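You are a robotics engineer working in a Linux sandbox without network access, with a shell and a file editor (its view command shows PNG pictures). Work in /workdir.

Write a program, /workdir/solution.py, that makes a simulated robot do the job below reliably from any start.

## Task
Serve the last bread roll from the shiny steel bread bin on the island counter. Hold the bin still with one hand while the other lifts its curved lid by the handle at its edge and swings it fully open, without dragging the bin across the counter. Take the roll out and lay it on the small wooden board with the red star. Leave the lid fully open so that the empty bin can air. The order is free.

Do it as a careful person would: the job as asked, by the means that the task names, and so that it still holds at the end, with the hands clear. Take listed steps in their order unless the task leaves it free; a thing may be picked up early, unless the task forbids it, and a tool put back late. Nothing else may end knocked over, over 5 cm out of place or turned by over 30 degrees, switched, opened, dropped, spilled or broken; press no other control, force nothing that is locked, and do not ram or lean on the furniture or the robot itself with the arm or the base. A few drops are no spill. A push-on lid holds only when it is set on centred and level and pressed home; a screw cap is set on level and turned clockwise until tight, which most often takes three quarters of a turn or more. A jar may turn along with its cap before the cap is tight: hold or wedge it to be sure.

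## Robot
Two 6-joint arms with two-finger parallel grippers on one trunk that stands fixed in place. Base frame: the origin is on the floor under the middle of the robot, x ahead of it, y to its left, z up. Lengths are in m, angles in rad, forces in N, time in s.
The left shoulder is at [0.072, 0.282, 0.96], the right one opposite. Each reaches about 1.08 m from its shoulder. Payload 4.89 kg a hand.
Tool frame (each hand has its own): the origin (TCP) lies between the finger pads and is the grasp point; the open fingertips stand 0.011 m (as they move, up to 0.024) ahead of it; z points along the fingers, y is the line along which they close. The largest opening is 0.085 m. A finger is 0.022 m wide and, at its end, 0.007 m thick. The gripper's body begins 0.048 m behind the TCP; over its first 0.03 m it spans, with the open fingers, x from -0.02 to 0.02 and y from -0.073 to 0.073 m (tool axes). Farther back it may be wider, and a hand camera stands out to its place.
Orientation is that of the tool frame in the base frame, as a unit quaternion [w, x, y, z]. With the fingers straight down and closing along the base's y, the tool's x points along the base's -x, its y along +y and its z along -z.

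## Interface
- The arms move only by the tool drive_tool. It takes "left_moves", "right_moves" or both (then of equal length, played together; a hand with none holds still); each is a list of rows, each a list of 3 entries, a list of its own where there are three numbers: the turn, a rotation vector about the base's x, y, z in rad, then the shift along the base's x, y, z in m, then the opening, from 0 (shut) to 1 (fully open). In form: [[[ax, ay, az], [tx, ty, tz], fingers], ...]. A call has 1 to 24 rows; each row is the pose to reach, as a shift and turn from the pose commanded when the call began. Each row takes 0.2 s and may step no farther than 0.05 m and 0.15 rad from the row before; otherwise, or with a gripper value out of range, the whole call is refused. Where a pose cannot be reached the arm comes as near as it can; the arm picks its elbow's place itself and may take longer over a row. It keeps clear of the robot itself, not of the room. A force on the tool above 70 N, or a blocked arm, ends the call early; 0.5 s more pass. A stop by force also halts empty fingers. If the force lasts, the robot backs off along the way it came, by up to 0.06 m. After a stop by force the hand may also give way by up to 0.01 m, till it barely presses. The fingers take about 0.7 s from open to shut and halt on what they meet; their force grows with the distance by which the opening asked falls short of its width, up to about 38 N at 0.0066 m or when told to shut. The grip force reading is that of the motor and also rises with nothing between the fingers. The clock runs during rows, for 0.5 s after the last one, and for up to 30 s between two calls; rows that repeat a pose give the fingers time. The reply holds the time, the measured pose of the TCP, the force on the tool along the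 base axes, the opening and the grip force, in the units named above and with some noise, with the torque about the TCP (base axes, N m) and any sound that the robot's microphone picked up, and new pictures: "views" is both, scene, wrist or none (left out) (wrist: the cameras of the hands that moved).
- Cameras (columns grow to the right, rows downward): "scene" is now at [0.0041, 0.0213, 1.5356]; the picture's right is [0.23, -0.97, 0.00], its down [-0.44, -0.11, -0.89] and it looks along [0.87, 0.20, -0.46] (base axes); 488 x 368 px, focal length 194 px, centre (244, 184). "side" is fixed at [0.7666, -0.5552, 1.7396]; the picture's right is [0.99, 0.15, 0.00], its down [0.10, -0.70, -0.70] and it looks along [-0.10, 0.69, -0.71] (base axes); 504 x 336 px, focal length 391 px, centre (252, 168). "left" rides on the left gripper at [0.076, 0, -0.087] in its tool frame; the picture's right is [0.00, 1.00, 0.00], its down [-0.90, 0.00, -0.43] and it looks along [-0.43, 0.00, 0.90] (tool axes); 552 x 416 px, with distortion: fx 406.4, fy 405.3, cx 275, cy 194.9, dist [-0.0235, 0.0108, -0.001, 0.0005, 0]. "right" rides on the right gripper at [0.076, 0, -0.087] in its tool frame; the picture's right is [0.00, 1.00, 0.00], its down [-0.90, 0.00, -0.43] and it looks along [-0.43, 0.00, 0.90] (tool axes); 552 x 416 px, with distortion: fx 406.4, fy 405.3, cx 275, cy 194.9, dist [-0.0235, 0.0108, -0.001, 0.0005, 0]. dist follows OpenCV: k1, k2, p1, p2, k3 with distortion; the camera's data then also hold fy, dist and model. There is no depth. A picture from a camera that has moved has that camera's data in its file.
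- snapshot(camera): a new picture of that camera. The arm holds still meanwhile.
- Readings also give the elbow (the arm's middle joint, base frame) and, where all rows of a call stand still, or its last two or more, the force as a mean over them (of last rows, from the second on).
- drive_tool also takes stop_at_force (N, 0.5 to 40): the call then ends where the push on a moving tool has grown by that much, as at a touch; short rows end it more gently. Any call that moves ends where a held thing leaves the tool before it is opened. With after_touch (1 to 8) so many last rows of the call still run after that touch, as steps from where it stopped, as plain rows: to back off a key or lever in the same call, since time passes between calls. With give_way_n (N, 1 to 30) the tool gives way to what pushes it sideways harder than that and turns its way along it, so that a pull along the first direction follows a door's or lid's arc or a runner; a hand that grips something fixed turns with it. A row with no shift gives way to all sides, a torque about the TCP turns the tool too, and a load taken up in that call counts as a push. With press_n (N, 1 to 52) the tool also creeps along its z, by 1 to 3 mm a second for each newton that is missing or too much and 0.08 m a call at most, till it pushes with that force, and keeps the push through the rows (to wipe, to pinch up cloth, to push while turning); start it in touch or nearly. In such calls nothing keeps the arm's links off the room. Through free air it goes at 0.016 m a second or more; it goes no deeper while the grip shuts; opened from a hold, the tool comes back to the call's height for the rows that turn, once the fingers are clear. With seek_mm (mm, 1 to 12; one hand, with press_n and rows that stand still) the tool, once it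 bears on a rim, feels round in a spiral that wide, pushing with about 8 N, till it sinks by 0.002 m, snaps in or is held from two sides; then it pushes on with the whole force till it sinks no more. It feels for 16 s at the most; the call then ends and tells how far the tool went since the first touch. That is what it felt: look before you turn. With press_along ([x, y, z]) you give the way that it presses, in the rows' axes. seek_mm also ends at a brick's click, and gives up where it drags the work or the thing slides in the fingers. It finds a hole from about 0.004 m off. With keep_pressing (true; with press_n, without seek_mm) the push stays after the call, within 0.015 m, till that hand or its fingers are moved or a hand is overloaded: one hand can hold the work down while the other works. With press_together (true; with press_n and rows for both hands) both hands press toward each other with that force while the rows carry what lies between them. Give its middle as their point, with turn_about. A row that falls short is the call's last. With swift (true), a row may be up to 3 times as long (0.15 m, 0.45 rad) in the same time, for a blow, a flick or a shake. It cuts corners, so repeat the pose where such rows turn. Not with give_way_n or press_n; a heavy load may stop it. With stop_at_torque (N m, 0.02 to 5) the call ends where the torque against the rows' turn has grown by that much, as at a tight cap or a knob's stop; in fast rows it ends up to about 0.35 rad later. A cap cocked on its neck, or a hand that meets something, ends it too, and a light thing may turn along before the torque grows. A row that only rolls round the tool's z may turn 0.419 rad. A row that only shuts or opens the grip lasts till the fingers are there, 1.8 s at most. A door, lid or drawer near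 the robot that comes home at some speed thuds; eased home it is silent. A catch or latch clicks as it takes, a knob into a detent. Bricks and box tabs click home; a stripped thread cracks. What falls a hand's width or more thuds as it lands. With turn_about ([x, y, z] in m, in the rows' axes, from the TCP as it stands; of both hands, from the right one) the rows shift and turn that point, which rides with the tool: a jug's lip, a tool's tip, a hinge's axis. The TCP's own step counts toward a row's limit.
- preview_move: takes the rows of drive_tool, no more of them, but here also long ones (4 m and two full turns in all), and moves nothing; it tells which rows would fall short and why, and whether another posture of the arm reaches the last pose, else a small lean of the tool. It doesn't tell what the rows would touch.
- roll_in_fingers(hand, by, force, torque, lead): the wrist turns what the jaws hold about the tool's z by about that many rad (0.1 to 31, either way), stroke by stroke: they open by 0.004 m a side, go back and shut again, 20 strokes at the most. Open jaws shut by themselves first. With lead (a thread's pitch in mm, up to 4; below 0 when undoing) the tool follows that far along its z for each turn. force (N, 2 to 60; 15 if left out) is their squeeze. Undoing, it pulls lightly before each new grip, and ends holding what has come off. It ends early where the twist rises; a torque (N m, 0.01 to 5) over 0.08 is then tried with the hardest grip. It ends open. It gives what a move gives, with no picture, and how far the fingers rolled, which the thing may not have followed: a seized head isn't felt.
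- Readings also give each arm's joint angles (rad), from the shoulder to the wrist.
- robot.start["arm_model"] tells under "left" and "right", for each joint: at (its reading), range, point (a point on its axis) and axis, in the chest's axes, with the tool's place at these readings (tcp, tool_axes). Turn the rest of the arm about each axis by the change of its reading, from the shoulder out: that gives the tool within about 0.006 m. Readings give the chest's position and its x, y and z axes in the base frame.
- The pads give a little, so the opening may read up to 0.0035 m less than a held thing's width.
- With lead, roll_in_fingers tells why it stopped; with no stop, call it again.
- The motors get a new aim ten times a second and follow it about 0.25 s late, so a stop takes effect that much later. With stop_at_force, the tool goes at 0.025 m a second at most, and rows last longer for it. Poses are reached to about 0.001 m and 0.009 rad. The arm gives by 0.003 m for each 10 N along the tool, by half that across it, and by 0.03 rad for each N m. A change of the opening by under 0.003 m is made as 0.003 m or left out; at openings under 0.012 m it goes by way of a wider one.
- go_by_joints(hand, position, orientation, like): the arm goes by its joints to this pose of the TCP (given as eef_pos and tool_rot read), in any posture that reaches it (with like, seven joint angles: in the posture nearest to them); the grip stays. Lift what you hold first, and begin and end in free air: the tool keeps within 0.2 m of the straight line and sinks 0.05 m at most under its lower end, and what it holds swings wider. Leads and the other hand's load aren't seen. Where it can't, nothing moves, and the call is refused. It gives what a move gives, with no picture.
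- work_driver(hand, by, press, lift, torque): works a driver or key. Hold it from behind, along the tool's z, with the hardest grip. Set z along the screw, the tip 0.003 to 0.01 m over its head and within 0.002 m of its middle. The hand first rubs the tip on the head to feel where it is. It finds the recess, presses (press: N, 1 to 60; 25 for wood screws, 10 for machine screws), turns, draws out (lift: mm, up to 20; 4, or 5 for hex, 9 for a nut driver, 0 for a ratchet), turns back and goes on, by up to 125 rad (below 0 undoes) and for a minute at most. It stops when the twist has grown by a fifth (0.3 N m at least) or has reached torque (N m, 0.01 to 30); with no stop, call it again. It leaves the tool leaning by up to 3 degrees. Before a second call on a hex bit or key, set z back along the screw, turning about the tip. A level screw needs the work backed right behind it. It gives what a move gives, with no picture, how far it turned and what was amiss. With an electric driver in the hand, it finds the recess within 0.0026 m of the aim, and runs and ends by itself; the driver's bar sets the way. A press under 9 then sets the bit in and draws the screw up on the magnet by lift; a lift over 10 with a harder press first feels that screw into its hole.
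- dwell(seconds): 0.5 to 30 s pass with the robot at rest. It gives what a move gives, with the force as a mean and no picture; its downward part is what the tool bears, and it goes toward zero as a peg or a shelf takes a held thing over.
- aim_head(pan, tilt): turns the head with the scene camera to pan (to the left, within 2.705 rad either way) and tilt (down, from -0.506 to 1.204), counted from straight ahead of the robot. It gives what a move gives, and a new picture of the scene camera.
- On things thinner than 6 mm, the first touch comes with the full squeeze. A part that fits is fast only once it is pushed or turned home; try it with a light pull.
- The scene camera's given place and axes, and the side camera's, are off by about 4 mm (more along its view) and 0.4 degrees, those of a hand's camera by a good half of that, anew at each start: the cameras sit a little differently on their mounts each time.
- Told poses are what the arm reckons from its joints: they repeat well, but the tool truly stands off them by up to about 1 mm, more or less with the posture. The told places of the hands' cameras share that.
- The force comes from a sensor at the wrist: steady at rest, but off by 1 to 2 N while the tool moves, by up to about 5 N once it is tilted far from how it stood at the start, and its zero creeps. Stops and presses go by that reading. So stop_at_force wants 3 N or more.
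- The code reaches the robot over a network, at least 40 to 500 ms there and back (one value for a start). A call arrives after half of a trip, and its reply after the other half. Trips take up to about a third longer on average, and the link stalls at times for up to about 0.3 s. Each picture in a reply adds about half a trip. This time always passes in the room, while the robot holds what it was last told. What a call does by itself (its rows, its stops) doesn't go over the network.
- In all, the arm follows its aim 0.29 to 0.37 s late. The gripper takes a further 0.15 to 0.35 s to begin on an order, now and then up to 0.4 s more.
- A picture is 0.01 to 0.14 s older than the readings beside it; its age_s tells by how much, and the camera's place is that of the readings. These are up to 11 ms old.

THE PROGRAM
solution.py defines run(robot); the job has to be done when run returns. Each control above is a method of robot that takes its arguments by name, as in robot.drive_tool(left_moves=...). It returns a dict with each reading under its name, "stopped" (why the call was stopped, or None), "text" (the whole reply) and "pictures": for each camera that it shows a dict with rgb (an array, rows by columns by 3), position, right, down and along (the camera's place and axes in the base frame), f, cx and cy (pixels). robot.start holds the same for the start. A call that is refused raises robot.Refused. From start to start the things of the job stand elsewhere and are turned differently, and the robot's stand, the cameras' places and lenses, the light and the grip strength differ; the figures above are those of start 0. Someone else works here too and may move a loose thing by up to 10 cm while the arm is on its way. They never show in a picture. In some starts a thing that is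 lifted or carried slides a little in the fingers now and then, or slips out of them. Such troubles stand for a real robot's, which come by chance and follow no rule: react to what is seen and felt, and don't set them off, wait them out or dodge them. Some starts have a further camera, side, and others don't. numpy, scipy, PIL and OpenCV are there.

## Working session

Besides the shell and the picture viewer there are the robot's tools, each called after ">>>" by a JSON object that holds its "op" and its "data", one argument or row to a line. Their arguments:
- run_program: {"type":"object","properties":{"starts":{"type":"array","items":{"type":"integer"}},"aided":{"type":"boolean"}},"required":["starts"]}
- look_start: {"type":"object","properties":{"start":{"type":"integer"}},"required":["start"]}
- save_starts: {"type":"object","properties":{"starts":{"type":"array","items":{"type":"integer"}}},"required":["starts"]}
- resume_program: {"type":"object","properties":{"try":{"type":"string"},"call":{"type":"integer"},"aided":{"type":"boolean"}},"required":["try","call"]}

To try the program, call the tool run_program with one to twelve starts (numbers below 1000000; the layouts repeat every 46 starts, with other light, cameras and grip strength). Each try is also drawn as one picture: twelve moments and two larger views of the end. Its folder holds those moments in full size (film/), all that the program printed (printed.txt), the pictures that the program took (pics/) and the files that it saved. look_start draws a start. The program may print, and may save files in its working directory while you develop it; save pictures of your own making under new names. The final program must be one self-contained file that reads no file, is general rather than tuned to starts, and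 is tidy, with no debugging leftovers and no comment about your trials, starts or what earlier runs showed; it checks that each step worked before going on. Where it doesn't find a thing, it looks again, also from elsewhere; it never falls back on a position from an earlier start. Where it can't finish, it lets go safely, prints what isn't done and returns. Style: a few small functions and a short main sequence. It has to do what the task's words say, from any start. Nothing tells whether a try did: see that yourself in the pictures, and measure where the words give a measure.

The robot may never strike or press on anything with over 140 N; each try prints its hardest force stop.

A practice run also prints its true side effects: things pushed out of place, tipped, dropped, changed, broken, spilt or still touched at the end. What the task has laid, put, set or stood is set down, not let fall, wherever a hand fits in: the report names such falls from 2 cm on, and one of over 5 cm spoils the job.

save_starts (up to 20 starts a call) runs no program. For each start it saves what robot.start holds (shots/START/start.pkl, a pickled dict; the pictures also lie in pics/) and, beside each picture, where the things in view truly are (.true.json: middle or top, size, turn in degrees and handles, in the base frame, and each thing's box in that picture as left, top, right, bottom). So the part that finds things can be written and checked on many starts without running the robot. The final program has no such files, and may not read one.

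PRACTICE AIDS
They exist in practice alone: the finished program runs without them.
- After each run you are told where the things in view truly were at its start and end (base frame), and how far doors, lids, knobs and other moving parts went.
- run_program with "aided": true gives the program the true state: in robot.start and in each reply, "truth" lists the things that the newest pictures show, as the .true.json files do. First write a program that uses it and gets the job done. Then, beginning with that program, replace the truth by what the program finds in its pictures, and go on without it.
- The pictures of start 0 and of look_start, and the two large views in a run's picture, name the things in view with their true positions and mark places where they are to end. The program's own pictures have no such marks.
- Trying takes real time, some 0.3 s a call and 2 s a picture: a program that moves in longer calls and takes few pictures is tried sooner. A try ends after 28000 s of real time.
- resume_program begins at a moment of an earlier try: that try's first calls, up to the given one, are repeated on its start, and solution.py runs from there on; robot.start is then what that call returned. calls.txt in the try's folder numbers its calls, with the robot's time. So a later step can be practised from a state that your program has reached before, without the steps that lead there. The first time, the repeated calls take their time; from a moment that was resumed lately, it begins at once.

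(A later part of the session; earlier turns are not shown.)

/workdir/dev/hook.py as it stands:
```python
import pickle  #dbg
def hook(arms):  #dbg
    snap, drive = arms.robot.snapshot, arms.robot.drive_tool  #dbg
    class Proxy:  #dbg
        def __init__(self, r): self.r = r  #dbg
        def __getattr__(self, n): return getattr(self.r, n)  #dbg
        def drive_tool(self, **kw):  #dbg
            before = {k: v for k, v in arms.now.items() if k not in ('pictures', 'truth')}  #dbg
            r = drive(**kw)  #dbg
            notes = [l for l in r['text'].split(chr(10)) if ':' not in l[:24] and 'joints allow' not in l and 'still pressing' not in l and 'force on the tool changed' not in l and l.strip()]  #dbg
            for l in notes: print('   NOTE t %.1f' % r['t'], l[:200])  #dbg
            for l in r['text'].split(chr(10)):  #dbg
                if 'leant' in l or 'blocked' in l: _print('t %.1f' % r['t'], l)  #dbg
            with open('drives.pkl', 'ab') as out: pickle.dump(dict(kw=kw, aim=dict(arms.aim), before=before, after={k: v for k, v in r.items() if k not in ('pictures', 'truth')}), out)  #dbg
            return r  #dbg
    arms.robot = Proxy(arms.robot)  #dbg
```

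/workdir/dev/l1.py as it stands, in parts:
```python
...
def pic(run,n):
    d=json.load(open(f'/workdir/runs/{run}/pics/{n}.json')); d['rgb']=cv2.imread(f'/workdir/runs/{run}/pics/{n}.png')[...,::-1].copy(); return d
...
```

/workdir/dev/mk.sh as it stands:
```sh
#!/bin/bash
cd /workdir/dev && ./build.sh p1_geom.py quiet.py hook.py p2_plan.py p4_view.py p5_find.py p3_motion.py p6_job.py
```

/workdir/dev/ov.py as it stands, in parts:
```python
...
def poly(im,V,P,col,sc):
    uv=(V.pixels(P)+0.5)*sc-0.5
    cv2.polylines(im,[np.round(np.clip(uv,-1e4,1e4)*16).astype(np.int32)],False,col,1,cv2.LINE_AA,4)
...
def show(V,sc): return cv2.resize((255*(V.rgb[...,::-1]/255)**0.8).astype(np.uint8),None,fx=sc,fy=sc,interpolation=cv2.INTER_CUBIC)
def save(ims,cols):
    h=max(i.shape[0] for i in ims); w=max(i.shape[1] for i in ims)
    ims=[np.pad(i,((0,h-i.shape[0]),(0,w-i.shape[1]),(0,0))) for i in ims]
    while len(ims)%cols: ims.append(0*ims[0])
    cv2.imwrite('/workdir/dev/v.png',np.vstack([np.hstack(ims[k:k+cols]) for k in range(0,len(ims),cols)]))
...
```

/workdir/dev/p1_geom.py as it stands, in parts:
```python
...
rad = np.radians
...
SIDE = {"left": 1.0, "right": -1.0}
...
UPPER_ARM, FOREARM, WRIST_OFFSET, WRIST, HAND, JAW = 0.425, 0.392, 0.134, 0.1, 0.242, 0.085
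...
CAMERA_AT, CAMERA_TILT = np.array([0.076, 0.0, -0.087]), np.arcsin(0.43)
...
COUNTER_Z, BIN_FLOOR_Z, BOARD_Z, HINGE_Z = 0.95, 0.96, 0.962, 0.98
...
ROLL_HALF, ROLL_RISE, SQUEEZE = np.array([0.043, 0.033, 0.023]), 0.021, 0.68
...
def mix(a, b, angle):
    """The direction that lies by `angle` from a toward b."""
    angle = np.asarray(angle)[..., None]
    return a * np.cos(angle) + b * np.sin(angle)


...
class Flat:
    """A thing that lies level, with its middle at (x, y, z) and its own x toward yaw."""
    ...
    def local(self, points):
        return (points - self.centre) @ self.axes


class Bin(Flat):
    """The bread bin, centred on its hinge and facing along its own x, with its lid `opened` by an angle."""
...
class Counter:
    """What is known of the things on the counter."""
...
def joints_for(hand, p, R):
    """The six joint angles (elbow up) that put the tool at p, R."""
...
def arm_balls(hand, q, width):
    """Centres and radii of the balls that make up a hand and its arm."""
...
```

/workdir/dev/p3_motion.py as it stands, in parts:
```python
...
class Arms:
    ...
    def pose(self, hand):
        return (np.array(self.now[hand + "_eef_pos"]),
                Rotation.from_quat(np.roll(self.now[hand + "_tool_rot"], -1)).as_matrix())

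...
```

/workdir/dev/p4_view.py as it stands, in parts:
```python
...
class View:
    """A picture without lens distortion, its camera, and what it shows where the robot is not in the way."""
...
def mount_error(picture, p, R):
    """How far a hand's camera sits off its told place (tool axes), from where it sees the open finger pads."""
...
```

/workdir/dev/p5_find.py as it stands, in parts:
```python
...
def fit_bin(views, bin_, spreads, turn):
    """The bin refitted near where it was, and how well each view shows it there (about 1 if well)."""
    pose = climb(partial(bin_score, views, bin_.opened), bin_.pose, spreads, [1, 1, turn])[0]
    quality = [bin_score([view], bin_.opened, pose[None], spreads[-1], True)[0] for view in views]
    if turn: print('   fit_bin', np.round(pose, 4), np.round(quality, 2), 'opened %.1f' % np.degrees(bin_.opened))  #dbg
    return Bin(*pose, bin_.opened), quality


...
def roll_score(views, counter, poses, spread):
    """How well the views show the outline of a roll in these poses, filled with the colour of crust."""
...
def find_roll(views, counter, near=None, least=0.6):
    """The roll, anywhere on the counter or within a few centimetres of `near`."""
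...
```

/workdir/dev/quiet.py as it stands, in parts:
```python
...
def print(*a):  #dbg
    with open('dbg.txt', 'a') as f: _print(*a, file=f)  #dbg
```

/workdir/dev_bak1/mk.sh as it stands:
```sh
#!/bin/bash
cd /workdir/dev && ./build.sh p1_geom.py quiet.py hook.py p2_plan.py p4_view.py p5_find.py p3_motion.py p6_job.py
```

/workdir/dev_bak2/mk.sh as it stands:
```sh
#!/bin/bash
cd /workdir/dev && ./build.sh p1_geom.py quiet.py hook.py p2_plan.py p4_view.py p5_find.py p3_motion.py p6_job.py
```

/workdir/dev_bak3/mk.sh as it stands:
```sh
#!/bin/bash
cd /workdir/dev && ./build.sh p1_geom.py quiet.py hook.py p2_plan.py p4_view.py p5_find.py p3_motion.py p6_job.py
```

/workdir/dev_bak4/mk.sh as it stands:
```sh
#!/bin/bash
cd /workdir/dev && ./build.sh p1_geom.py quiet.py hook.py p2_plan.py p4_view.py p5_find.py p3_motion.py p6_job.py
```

>>> {"op": "run_program", "data": {
  "starts": [5000,5104,5208,5312,5416,5520,5624,5728,5832,5936,6040,6144]
}}

```text
start 5000: the program ran to its end; ended at 156 s after 78 calls; force stops 0; side effects: none; picture: runs/048_start5000/film.png
truly, at the start (base frame, m): bread bin middle [0.911, 0.193, 1.029], turned -102.0 degrees; bread bin lid middle [0.838, 0.21, 1.06], turned to -0.0 degrees (shut 0.0, open 82.0); breakfast board middle [0.913, -0.094, 0.956], turned -105.0 degrees
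truly, at the end (base frame, m): bread bin middle [0.911, 0.193, 1.029], turned -102.0 degrees; bread bin lid middle [0.978, 0.178, 1.065], turned to 82.0 degrees (shut 0.0, open 82.0); bread roll middle [0.896, -0.087, 0.982]; breakfast board middle [0.913, -0.094, 0.956], turned -105.0 degrees
truly, parts that move: bread bin lid turns from 0 (shut) to 82 (open) degrees: -0 at the start, -0 to 82 on the way, 82 at the end; tin cupboard top drawer slides from 0 (shut) to 225 (open) mm: 0 at the start, 0 to 0 on the way, 0 at the end
Done: the roll lies on the board and the lid is fully open.

start 5104: the program ran to its end; ended at 177 s after 81 calls; force stops 0; side effects: none; picture: runs/048_start5104/film.png
truly, at the start (base frame, m): bread bin middle [0.91, 0.2, 1.029], turned -90.0 degrees; bread bin lid middle [0.835, 0.2, 1.06], turned to -0.0 degrees (shut 0.0, open 82.0); breakfast board middle [0.805, -0.092, 0.956], turned 84.0 degrees
truly, at the end (base frame, m): bread bin middle [0.91, 0.2, 1.029], turned -90.0 degrees; bread bin lid middle [0.979, 0.2, 1.065], turned to 82.0 degrees (shut 0.0, open 82.0); bread roll middle [0.809, -0.093, 0.982]; breakfast board middle [0.805, -0.092, 0.956], turned 84.0 degrees; apple middle [0.793, -0.33, 0.988], turned 90.0 degrees
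truly, parts that move: bread bin lid turns from 0 (shut) to 82 (open) degrees: -0 at the start, -0 to 82 on the way, 82 at the end; tin cupboard top drawer slides from 0 (shut) to 225 (open) mm: 0 at the start, 0 to 0 on the way, 0 at the end; salad cupboard top drawer slides from 0 (shut) to 225 (open) mm: 0 at the start, 0 to 0 on the way, 0 at the end
Done: the roll lies on the board and the lid is fully open.

start 5208: the program ran to its end; ended at 172 s after 84 calls; force stops 0; side effects: none; picture: runs/048_start5208/film.png
truly, at the start (base frame, m): bread bin middle [0.901, 0.169, 1.029], turned -14.0 degrees; bread bin lid middle [0.882, 0.097, 1.06], turned to -0.0 degrees (shut 0.0, open 82.0); breakfast board middle [0.805, -0.16, 0.956], turned 86.0 degrees
truly, at the end (base frame, m): bread bin middle [0.901, 0.169, 1.029], turned -14.0 degrees; bread bin lid middle [0.918, 0.236, 1.065], turned to 82.0 degrees (shut 0.0, open 82.0); bread roll middle [0.808, -0.165, 0.982]; breakfast board middle [0.805, -0.16, 0.956], turned 86.0 degrees
truly, parts that move: bread bin lid turns from 0 (shut) to 82 (open) degrees: -0 at the start, -0 to 82 on the way, 82 at the end; tin cupboard top drawer slides from 0 (shut) to 225 (open) mm: 0 at the start, 0 to 0 on the way, 0 at the end; salad cupboard top drawer slides from 0 (shut) to 225 (open) mm: 0 at the start, 0 to 0 on the way, 0 at the end
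Done: the roll lies on the board and the lid is fully open.

start 5312: the program ran to its end; ended at 283 s after 135 calls; force stops 0; side effects: none; picture: runs/048_start5312/film.png
truly, at the start (base frame, m): bread bin middle [0.816, 0.149, 1.029], turned -113.0 degrees; bread bin lid middle [0.747, 0.178, 1.06], turned to -0.0 degrees (shut 0.0, open 82.0); breakfast board middle [0.836, -0.146, 0.956], turned 104.0 degrees; apple middle [0.743, -0.38, 0.988], turned 90.0 degrees
truly, at the end (base frame, m): bread bin middle [0.824, 0.147, 1.029], turned -113.0 degrees; bread bin lid middle [0.887, 0.12, 1.065], turned to 82.0 degrees (shut 0.0, open 82.0); bread roll middle [0.82, -0.156, 0.982]; breakfast board middle [0.836, -0.146, 0.956], turned 104.0 degrees
truly, parts that move: bread bin lid turns from 0 (shut) to 82 (open) degrees: -0 at the start, -0 to 82 on the way, 82 at the end; tin cupboard top drawer slides from 0 (shut) to 225 (open) mm: 0 at the start, 0 to 0 on the way, 0 at the end; salad cupboard top drawer slides from 0 (shut) to 225 (open) mm: 0 at the start, 0 to 0 on the way, 0 at the end
Done: the roll lies on the board and the lid is fully open.

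start 5416: the program ran to its end; ended at 157 s after 79 calls; force stops 0; side effects: none; picture: runs/048_start5416/film.png
truly, at the start (base frame, m): bread bin middle [0.914, 0.219, 1.029], turned -109.0 degrees; bread bin lid middle [0.843, 0.243, 1.06], turned to -0.0 degrees (shut 0.0, open 82.0); breakfast board middle [0.851, -0.126, 0.956], turned -121.0 degrees
truly, at the end (base frame, m): bread bin middle [0.914, 0.219, 1.029], turned -109.0 degrees; bread bin lid middle [0.979, 0.197, 1.065], turned to 82.0 degrees (shut 0.0, open 82.0); bread roll middle [0.855, -0.124, 0.982]; breakfast board middle [0.851, -0.126, 0.956], turned -121.0 degrees
truly, parts that move: bread bin lid turns from 0 (shut) to 82 (open) degrees: -0 at the start, -0 to 82 on the way, 82 at the end; tin cupboard top drawer slides from 0 (shut) to 225 (open) mm: 0 at the start, 0 to 0 on the way, 0 at the end; salad cupboard top drawer slides from 0 (shut) to 225 (open) mm: 0 at the start, 0 to 0 on the way, 0 at the end
Done: the roll lies on the board and the lid is fully open.

start 5520: the program ran to its end; ended at 156 s after 81 calls; force stops 0; side effects: none; picture: runs/048_start5520/film.png
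truly, at the start (base frame, m): bread bin middle [0.91, 0.2, 1.029], turned -90.0 degrees; bread bin lid middle [0.835, 0.2, 1.06], turned to -0.0 degrees (shut 0.0, open 82.0); breakfast board middle [0.894, -0.078, 0.956], turned 99.0 degrees
truly, at the end (base frame, m): bread bin middle [0.91, 0.2, 1.029], turned -90.0 degrees; bread bin lid middle [0.979, 0.2, 1.065], turned to 82.0 degrees (shut 0.0, open 82.0); bread roll middle [0.895, -0.075, 0.982]; breakfast board middle [0.894, -0.078, 0.956], turned 99.0 degrees; apple middle [0.793, -0.33, 0.988], turned 90.0 degrees
truly, parts that move: bread bin lid turns from 0 (shut) to 82 (open) degrees: -0 at the start, -0 to 82 on the way, 82 at the end; tin cupboard top drawer slides from 0 (shut) to 225 (open) mm: 0 at the start, 0 to 0 on the way, 0 at the end
Done: the roll lies on the board and the lid is fully open.

start 5624: the program ran to its end; ended at 219 s after 103 calls; force stops 0; side effects: none; picture: runs/048_start5624/film.png
truly, at the start (base frame, m): bread bin middle [0.827, 0.204, 1.029], turned -166.0 degrees; bread bin lid middle [0.809, 0.277, 1.06], turned to -0.0 degrees (shut 0.0, open 82.0); breakfast board middle [0.776, -0.052, 0.956], turned 81.0 degrees
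truly, at the end (base frame, m): bread bin middle [0.827, 0.204, 1.029], turned -166.0 degrees; bread bin lid middle [0.843, 0.138, 1.066], turned to 81.5 degrees (shut 0.0, open 82.0); bread roll middle [0.78, -0.05, 0.982]; breakfast board middle [0.776, -0.052, 0.956], turned 81.0 degrees; apple middle [0.743, -0.33, 0.988], turned 90.0 degrees; apple middle [0.813, -0.289, 0.988], turned 140.0 degrees; fruit bowl middle [0.79, -0.33, 0.993], turned 90.0 degrees
truly, parts that move: bread bin lid turns from 0 (shut) to 82 (open) degrees: -0 at the start, -0 to 81.5 on the way, 81.5 at the end; tin cupboard top drawer slides from 0 (shut) to 225 (open) mm: 0 at the start, 0 to 0 on the way, 0 at the end
Done: the roll lies on the board and the lid is fully open.

start 5728: the program ran to its end; ended at 177 s after 79 calls; force stops 0; side effects: none; picture: runs/048_start5728/film.png
truly, at the start (base frame, m): bread bin middle [0.811, 0.149, 1.029], turned -113.0 degrees; bread bin lid middle [0.742, 0.178, 1.06], turned to -0.0 degrees (shut 0.0, open 82.0); breakfast board middle [0.695, -0.159, 0.956], turned 0.0 degrees
truly, at the end (base frame, m): bread bin middle [0.811, 0.149, 1.029], turned -113.0 degrees; bread bin lid middle [0.875, 0.123, 1.065], turned to 82.0 degrees (shut 0.0, open 82.0); bread roll middle [0.696, -0.152, 0.982]; breakfast board middle [0.695, -0.159, 0.956], turned 0.0 degrees
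truly, parts that move: bread bin lid turns from 0 (shut) to 82 (open) degrees: -0 at the start, -0 to 82 on the way, 82 at the end; tin cupboard top drawer slides from 0 (shut) to 225 (open) mm: 0 at the start, 0 to 0 on the way, 0 at the end
Done: the roll lies on the board and the lid is fully open.

start 5832: the program ran to its end; ended at 175 s after 77 calls; force stops 0; side effects: none; picture: runs/048_start5832/film.png
truly, at the start (base frame, m): bread bin middle [0.91, 0.236, 1.029], turned -103.0 degrees; bread bin lid middle [0.837, 0.253, 1.06], turned to -0.0 degrees (shut 0.0, open 82.0); breakfast board middle [0.847, -0.076, 0.956], turned 79.0 degrees
truly, at the end (base frame, m): bread bin middle [0.91, 0.236, 1.029], turned -103.0 degrees; bread bin lid middle [0.977, 0.221, 1.065], turned to 82.0 degrees (shut 0.0, open 82.0); bread roll middle [0.849, -0.073, 0.982]; breakfast board middle [0.847, -0.076, 0.956], turned 79.0 degrees
truly, parts that move: bread bin lid turns from 0 (shut) to 82 (open) degrees: -0 at the start, -0 to 82 on the way, 82 at the end; tin cupboard top drawer slides from 0 (shut) to 225 (open) mm: 0 at the start, 0 to 0 on the way, 0 at the end
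Done: the roll lies on the board and the lid is fully open.

start 5936: the program ran to its end; ended at 219 s after 92 calls; force stops 0; side effects: none; picture: runs/048_start5936/film.png
truly, at the start (base frame, m): bread bin middle [0.895, 0.178, 1.029], turned -90.0 degrees; bread bin lid middle [0.82, 0.179, 1.06], turned to -0.0 degrees (shut 0.0, open 82.0); breakfast board middle [0.944, -0.079, 0.956], turned 80.0 degrees
truly, at the end (base frame, m): bread bin middle [0.895, 0.178, 1.029], turned -90.0 degrees; bread bin lid middle [0.964, 0.178, 1.065], turned to 82.0 degrees (shut 0.0, open 82.0); bread roll middle [0.925, -0.072, 0.982]; breakfast board middle [0.944, -0.079, 0.956], turned 80.0 degrees
truly, parts that move: bread bin lid turns from 0 (shut) to 82 (open) degrees: -0 at the start, -0 to 82 on the way, 82 at the end; tin cupboard top drawer slides from 0 (shut) to 225 (open) mm: 0 at the start, 0 to 0 on the way, 0 at the end
Done: the roll lies on the board and the lid is fully open.

start 6040: the program ran to its end; ended at 165 s after 80 calls; force stops 0; side effects: none; picture: runs/048_start6040/film.png
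truly, at the start (base frame, m): bread bin middle [0.796, 0.241, 1.029], turned -143.0 degrees; bread bin lid middle [0.751, 0.301, 1.06], turned to -0.0 degrees (shut 0.0, open 82.0); breakfast board middle [0.884, -0.145, 0.956], turned 95.0 degrees
truly, at the end (base frame, m): bread bin middle [0.796, 0.241, 1.029], turned -143.0 degrees; bread bin lid middle [0.837, 0.186, 1.065], turned to 82.0 degrees (shut 0.0, open 82.0); bread roll middle [0.866, -0.144, 0.982]; breakfast board middle [0.884, -0.145, 0.956], turned 95.0 degrees
truly, parts that move: bread bin lid turns from 0 (shut) to 82 (open) degrees: -0 at the start, -0 to 82 on the way, 82 at the end; tin cupboard top drawer slides from 0 (shut) to 225 (open) mm: 0 at the start, 0 to 0 on the way, 0 at the end
Done: the roll lies on the board and the lid is fully open.

start 6144: the program ran to its end; ended at 230 s after 108 calls; force stops 0; side effects: none; picture: runs/048_start6144/film.png
truly, at the start (base frame, m): bread bin middle [0.833, 0.221, 1.029], turned -168.0 degrees; bread bin lid middle [0.817, 0.294, 1.06], turned to -0.0 degrees (shut 0.0, open 82.0); breakfast board middle [0.916, -0.059, 0.956], turned -27.0 degrees
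truly, at the end (base frame, m): bread bin middle [0.833, 0.221, 1.029], turned -168.0 degrees; bread bin lid middle [0.847, 0.154, 1.065], turned to 82.0 degrees (shut 0.0, open 82.0); bread roll middle [0.912, -0.055, 0.982]; breakfast board middle [0.916, -0.059, 0.956], turned -27.0 degrees; apple middle [0.793, -0.33, 0.988], turned 90.0 degrees
truly, parts that move: bread bin lid turns from 0 (shut) to 82 (open) degrees: -0 at the start, -0 to 82 on the way, 82 at the end; tin cupboard top drawer slides from 0 (shut) to 225 (open) mm: 0 at the start, 0 to 0 on the way, 0 at the end
Done: the roll lies on the board and the lid is fully open.
```

```bash
cd /workdir/runs/048_start5312 && ls; cut -c1-210 calls.txt | head -150
```

```text
calls.txt
film
film.png
pics
printed.txt
solution.py
1 2.0 s drive_tool
2 4.2 s drive_tool
3 4.3 s snapshot
4 4.6 s snapshot
5 4.8 s snapshot
6 5.0 s snapshot
7 21.0 s drive_tool
8 21.9 s drive_tool
9 25.2 s drive_tool
10 25.4 s snapshot
11 25.6 s snapshot
12 29.0 s drive_tool
13 30.1 s dwell
14 33.2 s drive_tool
15 34.4 s dwell
16 35.8 s drive_tool
17 37.1 s dwell
18 39.4 s drive_tool
19 40.5 s dwell
20 45.8 s drive_tool
21 48.0 s drive_tool
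22 49.3 s drive_tool
23 52.9 s drive_tool
24 54.5 s drive_tool
25 55.9 s drive_tool
26 59.6 s drive_tool
27 61.6 s drive_tool
28 62.9 s drive_tool
29 66.4 s drive_tool
30 67.7 s drive_tool
31 69.0 s drive_tool
32 72.2 s drive_tool
33 73.5 s drive_tool
34 74.8 s drive_tool
35 76.3 s drive_tool
36 81.7 s drive_tool
37 85.0 s drive_tool
38 85.2 s snapshot
39 85.4 s snapshot
40 85.6 s snapshot
41 85.8 s snapshot
42 90.2 s drive_tool
43 90.3 s snapshot
44 102.9 s drive_tool
45 106.2 s drive_tool
46 108.9 s drive_tool
47 109.0 s snapshot
48 111.6 s drive_tool
49 112.9 s drive_tool
50 114.8 s drive_tool
51 116.5 s drive_tool
52 119.2 s drive_tool
53 119.3 s snapshot
54 119.5 s snapshot
55 119.7 s snapshot
56 120.0 s snapshot
57 123.7 s drive_tool
58 123.9 s snapshot
59 136.7 s drive_tool
60 139.8 s drive_tool
61 142.5 s drive_tool
62 142.7 s snapshot
63 145.3 s drive_tool
64 146.7 s drive_tool
65 148.4 s drive_tool
66 150.1 s drive_tool
67 152.6 s drive_tool
68 152.7 s snapshot
69 152.9 s snapshot
70 153.2 s snapshot
71 153.4 s snapshot
72 156.9 s drive_tool
73 157.0 s snapshot
74 171.0 s drive_tool
75 174.1 s drive_tool
76 176.8 s drive_tool
77 179.2 s drive_tool
78 180.5 s drive_tool
79 182.0 s drive_tool
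80 183.7 s drive_tool
81 185.4 s drive_tool
82 186.5 s dwell
83 189.9 s dwell
84 190.8 s drive_tool
85 193.9 s drive_tool
86 196.7 s drive_tool
87 199.0 s drive_tool
88 200.1 s dwell
89 201.7 s drive_tool
90 202.8 s dwell
91 204.2 s drive_tool
92 205.7 s drive_tool
93 207.7 s drive_tool
94 212.6 s drive_tool
95 212.8 s snapshot
96 213.0 s snapshot
97 213.2 s snapshot
98 213.4 s snapshot
99 217.3 s drive_tool
100 217.5 s snapshot
101 225.2 s drive_tool
102 228.3 s drive_tool
103 231.0 s drive_tool
104 233.3 s drive_tool
105 234.9 s drive_tool
106 236.4 s drive_tool
107 238.1 s drive_tool
108 239.8 s drive_tool
109 240.9 s dwell
110 247.2 s drive_tool
111 250.2 s drive_tool
112 251.4 s dwell
113 251.5 s snapshot
114 251.7 s snapshot
115 251.9 s snapshot
116 252.2 s snapshot
117 256.1 s drive_tool
118 257.2 s dwell
119 262.4 s drive_tool
120 263.6 s dwell
121 265.1 s drive_tool
122 267.0 s drive_tool
123 273.2 s drive_tool
124 274.3 s drive_tool
125 274.5 s snapshot
126 274.7 s snapshot
127 274.9 s snapshot
128 275.1 s snapshot
129 279.1 s drive_tool
130 279.2 s snapshot
131 281.8 s drive_tool
132 282.0 s snapshot
133 282.2 s snapshot
134 282.4 s snapshot
135 282.6 s snapshot
```

View /workdir/runs/048_start5312/film.png

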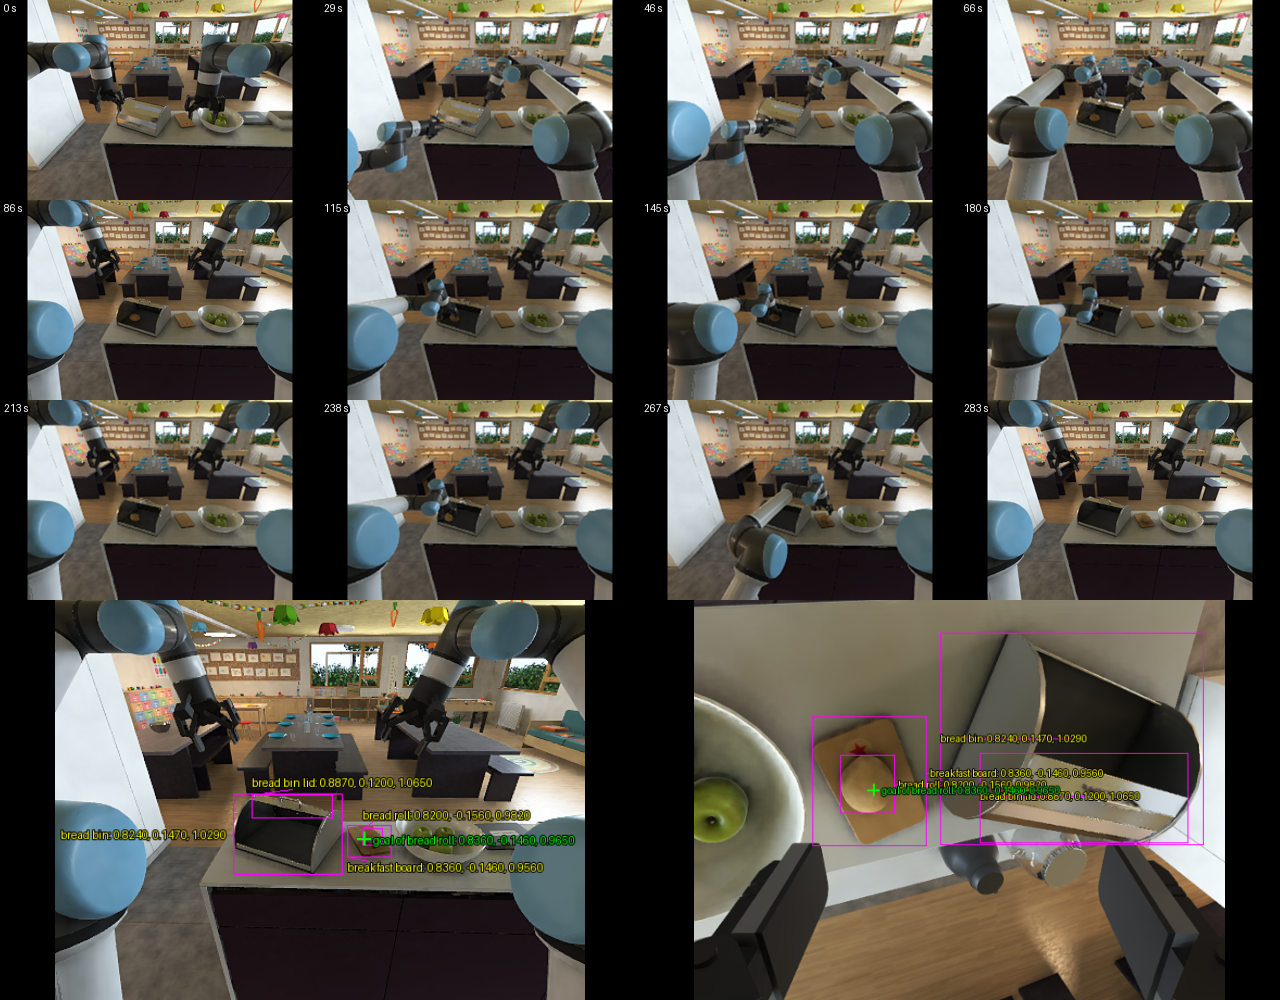

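```bash
cd /workdir/dev && ls ../runs/048_start5312/pics/*.png | xargs -n1 basename | tr '\n' ' '; cat ov.py | head -40; python3 - <<'E'
from l1 import *
np.set_printoptions(precision=4,suppress=True)
import glob,os
run='048_start5312'
l=sorted(glob.glob(f'../runs/{run}/pics/*_left.png')); r=sorted(glob.glob(f'../runs/{run}/pics/*_right.png'))
for f in r:
    n=int(os.path.basename(f)[:3]); g=[x for x in l if 0<n-int(os.path.basename(x)[:3])<=2]
    if not g: continue
    vs=[View(pic(run,os.path.basename(x)[:-4])) for x in (g[-1],f)]
    b,q=fit_bin(vs,Bin(0.82,0.148,rad(-113-90),rad(82 if n>30 else 0)),(0.003,0.002),6)
    print(n,b.pose,np.round(q,2))
E
```

```text
000_left.png 000_right.png 000_scene.png 000_side.png 003_left.png 004_right.png 005_scene.png 006_side.png 011_right.png 012_left.png 048_left.png 049_right.png 050_scene.png 051_side.png 053_left.png 059_left.png 066_left.png 067_right.png 068_scene.png 069_side.png 071_left.png 076_left.png 083_left.png 084_right.png 085_scene.png 086_side.png 088_left.png 115_left.png 116_right.png 117_scene.png 118_side.png 120_left.png 136_left.png 137_right.png 138_scene.png 139_side.png 149_left.png 150_right.png 151_scene.png 152_side.png 154_right.png 156_left.png 157_right.png 158_scene.png 159_side.png import contextlib
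from p6_job import *
from data import *

def tool(now,h): return np.array(now[h+'_eef_pos']),Rotation.from_quat(np.roll(now[h+'_tool_rot'],-1)).as_matrix()
def mounts(L):
    with contextlib.redirect_stdout(None): return {e['cam']:mount_error(e['pic'],*tool(e['now'],e['cam'])) for e in L if e['tag']=='survey'}
def mkview(e,M=None):
    now=e['now']; balls=[arm_balls(h,np.delete(now[h+'_joint angles'],2),e['width'][h]) for h in SIDE]
    return View(e['pic'],tool(now,e['cam'])[1]@M[e['cam']] if M and e['cam'] in M else 0,balls)
def poly(im,V,P,col,sc):
    uv=(V.pixels(P)+0.5)*sc-0.5
    cv2.polylines(im,[np.round(np.clip(uv,-1e4,1e4)*16).astype(np.int32)],False,col,1,cv2.LINE_AA,4)
def dots(im,V,P,col,sc):
    for uv in np.clip((V.pixels(P.reshape(-1,3))+0.5)*sc,-1e4,1e4): cv2.circle(im,tuple(uv.astype(int)),1,col,-1)
def show(V,sc): return cv2.resize((255*(V.rgb[...,::-1]/255)**0.8).astype(np.uint8),None,fx=sc,fy=sc,interpolation=cv2.INTER_CUBIC)
def save(ims,cols):
    h=max(i.shape[0] for i in ims); w=max(i.shape[1] for i in ims)
    ims=[np.pad(i,((0,h-i.shape[0]),(0,w-i.shape[1]),(0,0))) for i in ims]
    while len(ims)%cols: ims.append(0*ims[0])
    cv2.imwrite('/workdir/dev/v.png',np.vstack([np.hstack(ims[k:k+cols]) for k in range(0,len(ims),cols)]))
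def load(run):
    out=[]; f=open(f'/workdir/runs/{run}/log.pkl','rb')
    while True:
        try: out.append(pickle.load(f))
        except EOFError: return out
def vw(e): return mkview(e,e['mount'])
4 [ 0.811   0.1493 -3.549 ] [0.41 1.02]
49 [ 0.8103  0.148  -3.545 ] [0.48 1.  ]
67 [ 0.8113  0.148  -3.549 ] [0.51 0.99]
84 [ 0.812   0.1477 -3.549 ] [0.49 0.98]
116 [ 0.818  0.146 -3.555] [0.54 0.98]
137 [ 0.8167  0.1487 -3.565 ] [0.  0.4]
150 [ 0.8187  0.1467 -3.555 ] [0.46 1.02]
157 [ 0.818   0.1467 -3.551 ] [0.49 0.98]
```

```bash
cd /workdir/dev && cat > /tmp/k1.py <<'E'
import sys; sys.path.insert(0,'/workdir/dev')
from l1 import *
np.set_printoptions(precision=4,suppress=True)
run='048_start5312'
def tool_of(p):
    R=np.array([p['right'],p['down'],p['along']]).T@np.linalg.inv(np.array([[0,1,0],[-0.9028,0,-0.43],[-0.43,0,0.9028]]).T)
    return np.array(p['position'])-R@CAMERA_AT,R
M={}
for h in SIDE:
    p=pic(run,'000_'+h); M[h]=mount_error(p,*tool_of(p)); print(h,M[h])
c=Counter(); c.bin=Bin(0.816,0.149,rad(-203),rad(82)); c.board=Flat(0.836,-0.146,rad(14),BOARD_Z)
ims=[]
for n in ('053_left','059_left','071_left','076_left','088_left','120_left'):
    p=pic(run,n); P,R=tool_of(p); q=joints_for('left',P,R)
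    v=View(p,R@M['left'],[arm_balls('left',q,JAW)])
    r=find_roll([v],c,None,-1); print(n,'tool',P,'z',R[:,2].round(2),'roll',r.pose, 'local',c.bin.local(r.centre), float(roll_score([v],c,r.pose[None],0.0012)[0]))
    im=show(v,1); 
    a=rad(np.arange(0,361,10)); poly(im,v,r.centre+mix(r.axes[:,0]*ROLL_HALF[0],r.axes[:,1]*ROLL_HALF[1],a),(0,255,0),1)
    ims.append(im)
save(ims,3)
E
python3 /tmp/k1.py
```

```text
left [-0.0027  0.0027  0.0047]
right [-0.0018 -0.0013  0.0005]
053_left tool [0.6891 0.2559 1.1905] z [ 0.24 -0.06 -0.97] roll [0.8184 0.2222 1.0872] local [ 0.0264 -0.0683  0.001 ] 0.9834965467453003
059_left tool [0.7901 0.2267 1.0175] z [ 0.35 -0.05 -0.93] roll [0.8188 0.223  1.1192] local [ 0.0263 -0.0692  0.001 ] 0.8013460040092468
071_left tool [0.689  0.258  1.1909] z [ 0.24 -0.06 -0.97] roll [0.8194 0.2222 1.0996] local [ 0.0255 -0.0687  0.001 ] 0.9957436919212341
076_left tool [0.7906 0.2269 1.0179] z [ 0.35 -0.05 -0.93] roll [0.8198 0.223  1.1432] local [ 0.0254 -0.0696  0.001 ] 0.814972996711731
088_left tool [0.6906 0.256  1.1915] z [ 0.24 -0.06 -0.97] roll [0.8204 0.2222 4.2892] local [ 0.0246 -0.0691  0.001 ] 0.986423909664154
120_left tool [0.6936 0.2568 1.191 ] z [ 0.24 -0.07 -0.97] roll [0.8226 0.222  0.8916] local [ 0.0224 -0.0698  0.001 ] 1.0
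```

View /workdir/dev/v.png

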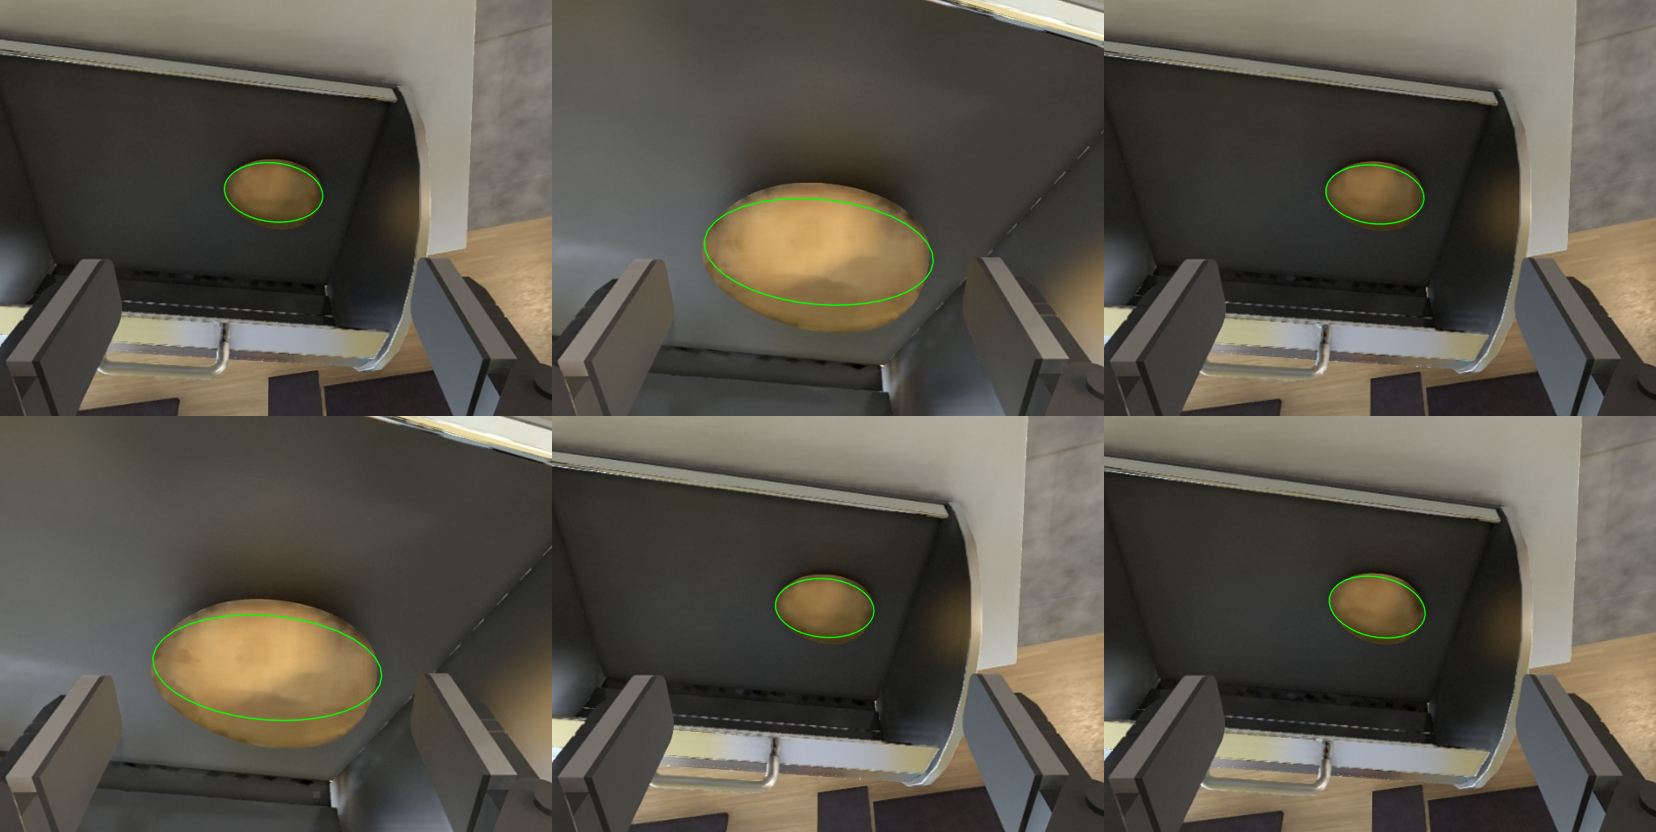

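```bash
cd /workdir/dev && ./mk.sh; for d in ../runs/0[3-4]*_start*; do s=${d##*start}; if [ $((s % 46)) = 22 ]; then echo $d; grep -hE "carry|CARRY|LAY|shift|holds|set down|   roll" $d/dbg.txt $d/printed.txt 2>/dev/null| head -14; fi; done
```

```text
1078 ../solution.py
../runs/043_start2322
   roll [0.8206 0.222  4.0608] 1.87 [0.99, 0.89]
   roll [0.8202 0.2222 4.3008] 0.98 [0.98]
   carry left [0.95 0.01 1.15] z [ 0.47  0.05 -0.88] x [-0.88 -0.1  -0.47]
   carry right [106.93 102.7    0.12] z [ 0.38  0.28 -0.88] x [-0.71 -0.52 -0.47]
   carry left [0.95 0.01 1.15] z [ 0.47  0.05 -0.88] x [-0.88 -0.1  -0.47]
   carry right [106.93 102.7    0.12] z [ 0.38  0.28 -0.88] x [-0.71 -0.52 -0.47]
CARRY left 2.11
   roll [0.8176 0.2234 0.9476] 0.78 [0.78]
   shift [0.0022 0.0015 0.0012]
   holds 0.0556 [0.9, 0.5, 1.0]
LAY [ 0.797 -0.15   0.99 ] 1.15
   holds 0.0556 [0.8, 0.6, 1.1]
   set down True [-0.0004 -0.     -0.0021]
   roll [ 0.8014 -0.1556 -0.0684] 1.54 [0.69, 0.85]
../runs/048_start5312
```

>>> {"op": "run_program", "data": {
  "starts": [5312,5358,5404]
}}

```text
start 5312: the program ran to its end; ended at 253 s after 125 calls; force stops 0; side effects: none; picture: runs/049_start5312/film.png
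truly, at the start (base frame, m): bread bin middle [0.816, 0.149, 1.029], turned -113.0 degrees; bread bin lid middle [0.747, 0.178, 1.06], turned to -0.0 degrees (shut 0.0, open 82.0); breakfast board middle [0.836, -0.146, 0.956], turned 104.0 degrees; apple middle [0.743, -0.38, 0.988], turned 90.0 degrees
truly, at the end (base frame, m): bread bin middle [0.816, 0.149, 1.029], turned -113.0 degrees; bread bin lid middle [0.879, 0.122, 1.065], turned to 82.0 degrees (shut 0.0, open 82.0); bread roll middle [0.805, -0.16, 0.982]; breakfast board middle [0.836, -0.146, 0.956], turned 104.0 degrees
truly, parts that move: bread bin lid turns from 0 (shut) to 82 (open) degrees: -0 at the start, -0 to 82 on the way, 82 at the end; tin cupboard top drawer slides from 0 (shut) to 225 (open) mm: 0 at the start, 0 to 0 on the way, 0 at the end; salad cupboard top drawer slides from 0 (shut) to 225 (open) mm: 0 at the start, 0 to 0 on the way, 0 at the end

start 5358: the program ran to its end; ended at 174 s after 88 calls; force stops 0; side effects: none; picture: runs/049_start5358/film.png
truly, at the start (base frame, m): bread bin middle [0.816, 0.149, 1.029], turned -113.0 degrees; bread bin lid middle [0.747, 0.179, 1.06], turned to -0.0 degrees (shut 0.0, open 82.0); breakfast board middle [0.836, -0.146, 0.956], turned 104.0 degrees
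truly, at the end (base frame, m): bread bin middle [0.816, 0.149, 1.029], turned -113.0 degrees; bread bin lid middle [0.879, 0.122, 1.065], turned to 82.0 degrees (shut 0.0, open 82.0); bread roll middle [0.802, -0.157, 0.982]; breakfast board middle [0.836, -0.146, 0.956], turned 104.0 degrees; apple middle [0.743, -0.38, 0.988], turned 90.0 degrees
truly, parts that move: bread bin lid turns from 0 (shut) to 82 (open) degrees: -0 at the start, -0 to 82 on the way, 82 at the end; tin cupboard top drawer slides from 0 (shut) to 225 (open) mm: 0 at the start, 0 to 0 on the way, 0 at the end; salad cupboard top drawer slides from 0 (shut) to 225 (open) mm: 0 at the start, 0 to 0 on the way, 0 at the end

start 5404: the program ran to its end; ended at 196 s after 89 calls; force stops 0; side effects: none; picture: runs/049_start5404/film.png
truly, at the start (base frame, m): bread bin middle [0.816, 0.149, 1.029], turned -113.0 degrees; bread bin lid middle [0.747, 0.178, 1.06], turned to -0.0 degrees (shut 0.0, open 82.0); breakfast board middle [0.836, -0.146, 0.956], turned 104.0 degrees
truly, at the end (base frame, m): bread bin middle [0.816, 0.149, 1.029], turned -113.0 degrees; bread bin lid middle [0.879, 0.122, 1.065], turned to 82.0 degrees (shut 0.0, open 82.0); bread roll middle [0.802, -0.156, 0.982]; breakfast board middle [0.836, -0.146, 0.956], turned 104.0 degrees
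truly, parts that move: bread bin lid turns from 0 (shut) to 82 (open) degrees: -0 at the start, -0 to 82 on the way, 82 at the end; tin cupboard top drawer slides from 0 (shut) to 225 (open) mm: 0 at the start, 0 to 0 on the way, 0 at the end; salad cupboard top drawer slides from 0 (shut) to 225 (open) mm: 0 at the start, 0 to 0 on the way, 0 at the end
```

```bash
cd /workdir/runs; for s in 5312 5358 5404; do echo "== $s"; sed -n '/^LOCATE/,$p' 049_start$s/dbg.txt | grep -vE "route|travel|   lid|   board|bowl" | cut -c1-150 | head -60; done
```

```text
== 5312
LOCATE
   roll [0.8192 0.222  4.2252] 1.85 [0.99, 0.86]
   look left 0.10
   roll [0.818  0.2226 4.2252] 0.98 [0.98]
   carry left [0.89 0.01 1.26] z [ 0.47  0.06 -0.88] x [-0.88 -0.11 -0.47]
   carry right [1.0669e+02 1.0250e+02 1.0000e-02] z [ 0.37  0.28 -0.88] x [-0.7  -0.53 -0.47]
   carry left [0.89 0.01 1.26] z [ 0.47  0.06 -0.88] x [-0.88 -0.11 -0.47]
   carry right [1.0669e+02 1.0250e+02 1.0000e-02] z [ 0.37  0.28 -0.88] x [-0.7  -0.53 -0.47]
CARRY left 2.15
   roll [0.8188 0.223  1.0712] 0.82 [0.82]
   shift [0.0007 0.0003 0.0004]
   holds 0.0549 [1.2, 1.2, 1.2]
LAY [ 0.799 -0.153  0.99 ] 1.26
   holds 0.0549 [0.6, 1.2, 0.9]
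   STOP left stopped in row 24 (left hand): the force on the tool changed by as much as was asked; the commanded 
   touch left push 2.4 [-0.0003  0.0003  0.0236]
   set down True [-0.0003  0.0003 -0.0014]
SURVEY
   fit_bin [0.8133 0.1485 2.7367] [0.82 1.03] opened 82.0
LOCATE
   roll [0.8204 0.225  3.9532] 1.88 [1.0, 0.88]
   look left 0.10
   roll [0.8202 0.2252 0.8988] 0.99 [0.99]
   carry left [0.79 0.   1.24] z [ 0.47  0.01 -0.88] x [-0.88 -0.02 -0.47]
   carry right [1.0685e+02 1.0283e+02 2.0000e-02] z [ 0.38  0.28 -0.88] x [-0.71 -0.53 -0.47]
   carry left [0.79 0.   1.24] z [ 0.47  0.01 -0.88] x [-0.88 -0.02 -0.47]
   carry right [1.0685e+02 1.0283e+02 2.0000e-02] z [ 0.38  0.28 -0.88] x [-0.71 -0.53 -0.47]
CARRY left 2.03
   roll [0.8218 0.2256 0.7956] 0.76 [0.76]
   shift [0.0014 0.0004 0.0008]
   holds 0.0536 [1.7, 0.8, 1.2]
LAY [ 0.797 -0.154  0.99 ] 1.24
   holds 0.0532 [0.9, 1.1, 0.9]
   STOP left stopped in row 6 (left hand): the force on the tool changed by as much as was asked; the commanded p
   touch left push 1.7 [0.0004 0.0004 0.0197]
   set down True [ 0.0004  0.0004 -0.0053]
SURVEY
   fit_bin [0.8133 0.1485 2.7367] [0.84 1.04] opened 82.0
LOCATE
   roll [ 0.8032 -0.1598  6.1116] 1.61 [0.74, 0.87]
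   look right 0.03
   roll [ 0.8032 -0.161   2.9736] 0.90 [0.9]
SURVEY
   fit_bin [0.8133 0.1485 2.7367] [0.84 1.06] opened 82.0
Done: the roll lies on the board and the lid is fully open.
== 5358
LOCATE
   roll [0.8208 0.2234 4.2412] 1.88 [1.0, 0.89]
   look left 0.11
   roll [0.8204 0.224  1.1796] 0.97 [0.97]
   carry left [1.01 0.01 1.17] z [ 0.47  0.02 -0.88] x [-0.88 -0.04 -0.47]
   carry right [1.0716e+02 1.0280e+02 1.0000e-01] z [ 0.37  0.29 -0.88] x [-0.7  -0.54 -0.47]
   carry left [1.01 0.01 1.17] z [ 0.47  0.02 -0.88] x [-0.88 -0.04 -0.47]
   carry right [1.0716e+02 1.0280e+02 1.0000e-01] z [ 0.37  0.29 -0.88] x [-0.7  -0.54 -0.47]
CARRY left 2.19
   roll [0.8192 0.224  1.1272] 0.83 [0.83]
   shift [0.0011 0.0001 0.0006]
   holds 0.0549 [1.1, 1.3, 1.5]
LAY [ 0.798 -0.149  0.99 ] 1.17
   holds 0.0549 [1.1, 1.2, 0.8]
   STOP left stopped in row 24 (left hand): the force on the tool changed by as much as was asked; the commanded 
   touch left push 1.7 [-0.0004 -0.0003  0.0241]
   set down True [-0.0004 -0.0003 -0.001 ]
SURVEY
   fit_bin [0.8142 0.1485 2.7307] [0.74 1.01] opened 82.0
LOCATE
   roll [ 0.7974 -0.153  -0.464 ] 1.21 [0.69, 0.52]
   look right 0.03
   roll [ 0.7988 -0.1584  2.6776] 0.91 [0.91]
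SURVEY
   fit_bin [0.8142 0.1485 2.7347] [0.78 1.01] opened 82.0
Done: the roll lies on the board and the lid is fully open.
== 5404
LOCATE
   roll [0.8218 0.224  4.2412] 1.83 [0.98, 0.86]
   look left 0.10
   roll [0.8204 0.224  4.3168] 0.97 [0.97]
   carry left [1.   0.   1.15] z [ 0.47  0.02 -0.88] x [-0.88 -0.04 -0.47]
   carry right [1.0707e+02 1.0268e+02 1.0000e-01] z [ 0.37  0.28 -0.88] x [-0.7  -0.54 -0.47]
   carry left [1.   0.   1.15] z [ 0.47  0.02 -0.88] x [-0.88 -0.04 -0.47]
   carry right [1.0707e+02 1.0268e+02 1.0000e-01] z [ 0.37  0.28 -0.88] x [-0.7  -0.54 -0.47]
CARRY left 2.14
   roll [0.8198 0.2238 1.1592] 0.82 [0.82]
   shift [0.0005 0.0002 0.0003]
   holds 0.0549 [1.0, 1.4, 1.5]
LAY [ 0.798 -0.148  0.99 ] 1.15
   holds 0.0549 [0.8, 1.1, 0.6]
   STOP left stopped in row 24 (left hand): the force on the tool changed by as much as was asked; the commanded 
   touch left push 1.9 [-0.0003 -0.0005  0.025 ]
   set down True [-0.0003 -0.0005  0.    ]
SURVEY
   fit_bin [0.8148 0.15   2.7387] [0.85 1.01] opened 82.0
LOCATE
   roll [ 0.7996 -0.1546  2.6944] 1.29 [0.56, 0.73]
   look right 0.03
   roll [ 0.7984 -0.1574  2.7736] 0.86 [0.86]
SURVEY
   fit_bin [0.8145 0.1493 2.7347] [0.85 1.01] opened 82.0
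Done: the roll lies on the board and the lid is fully open.
```

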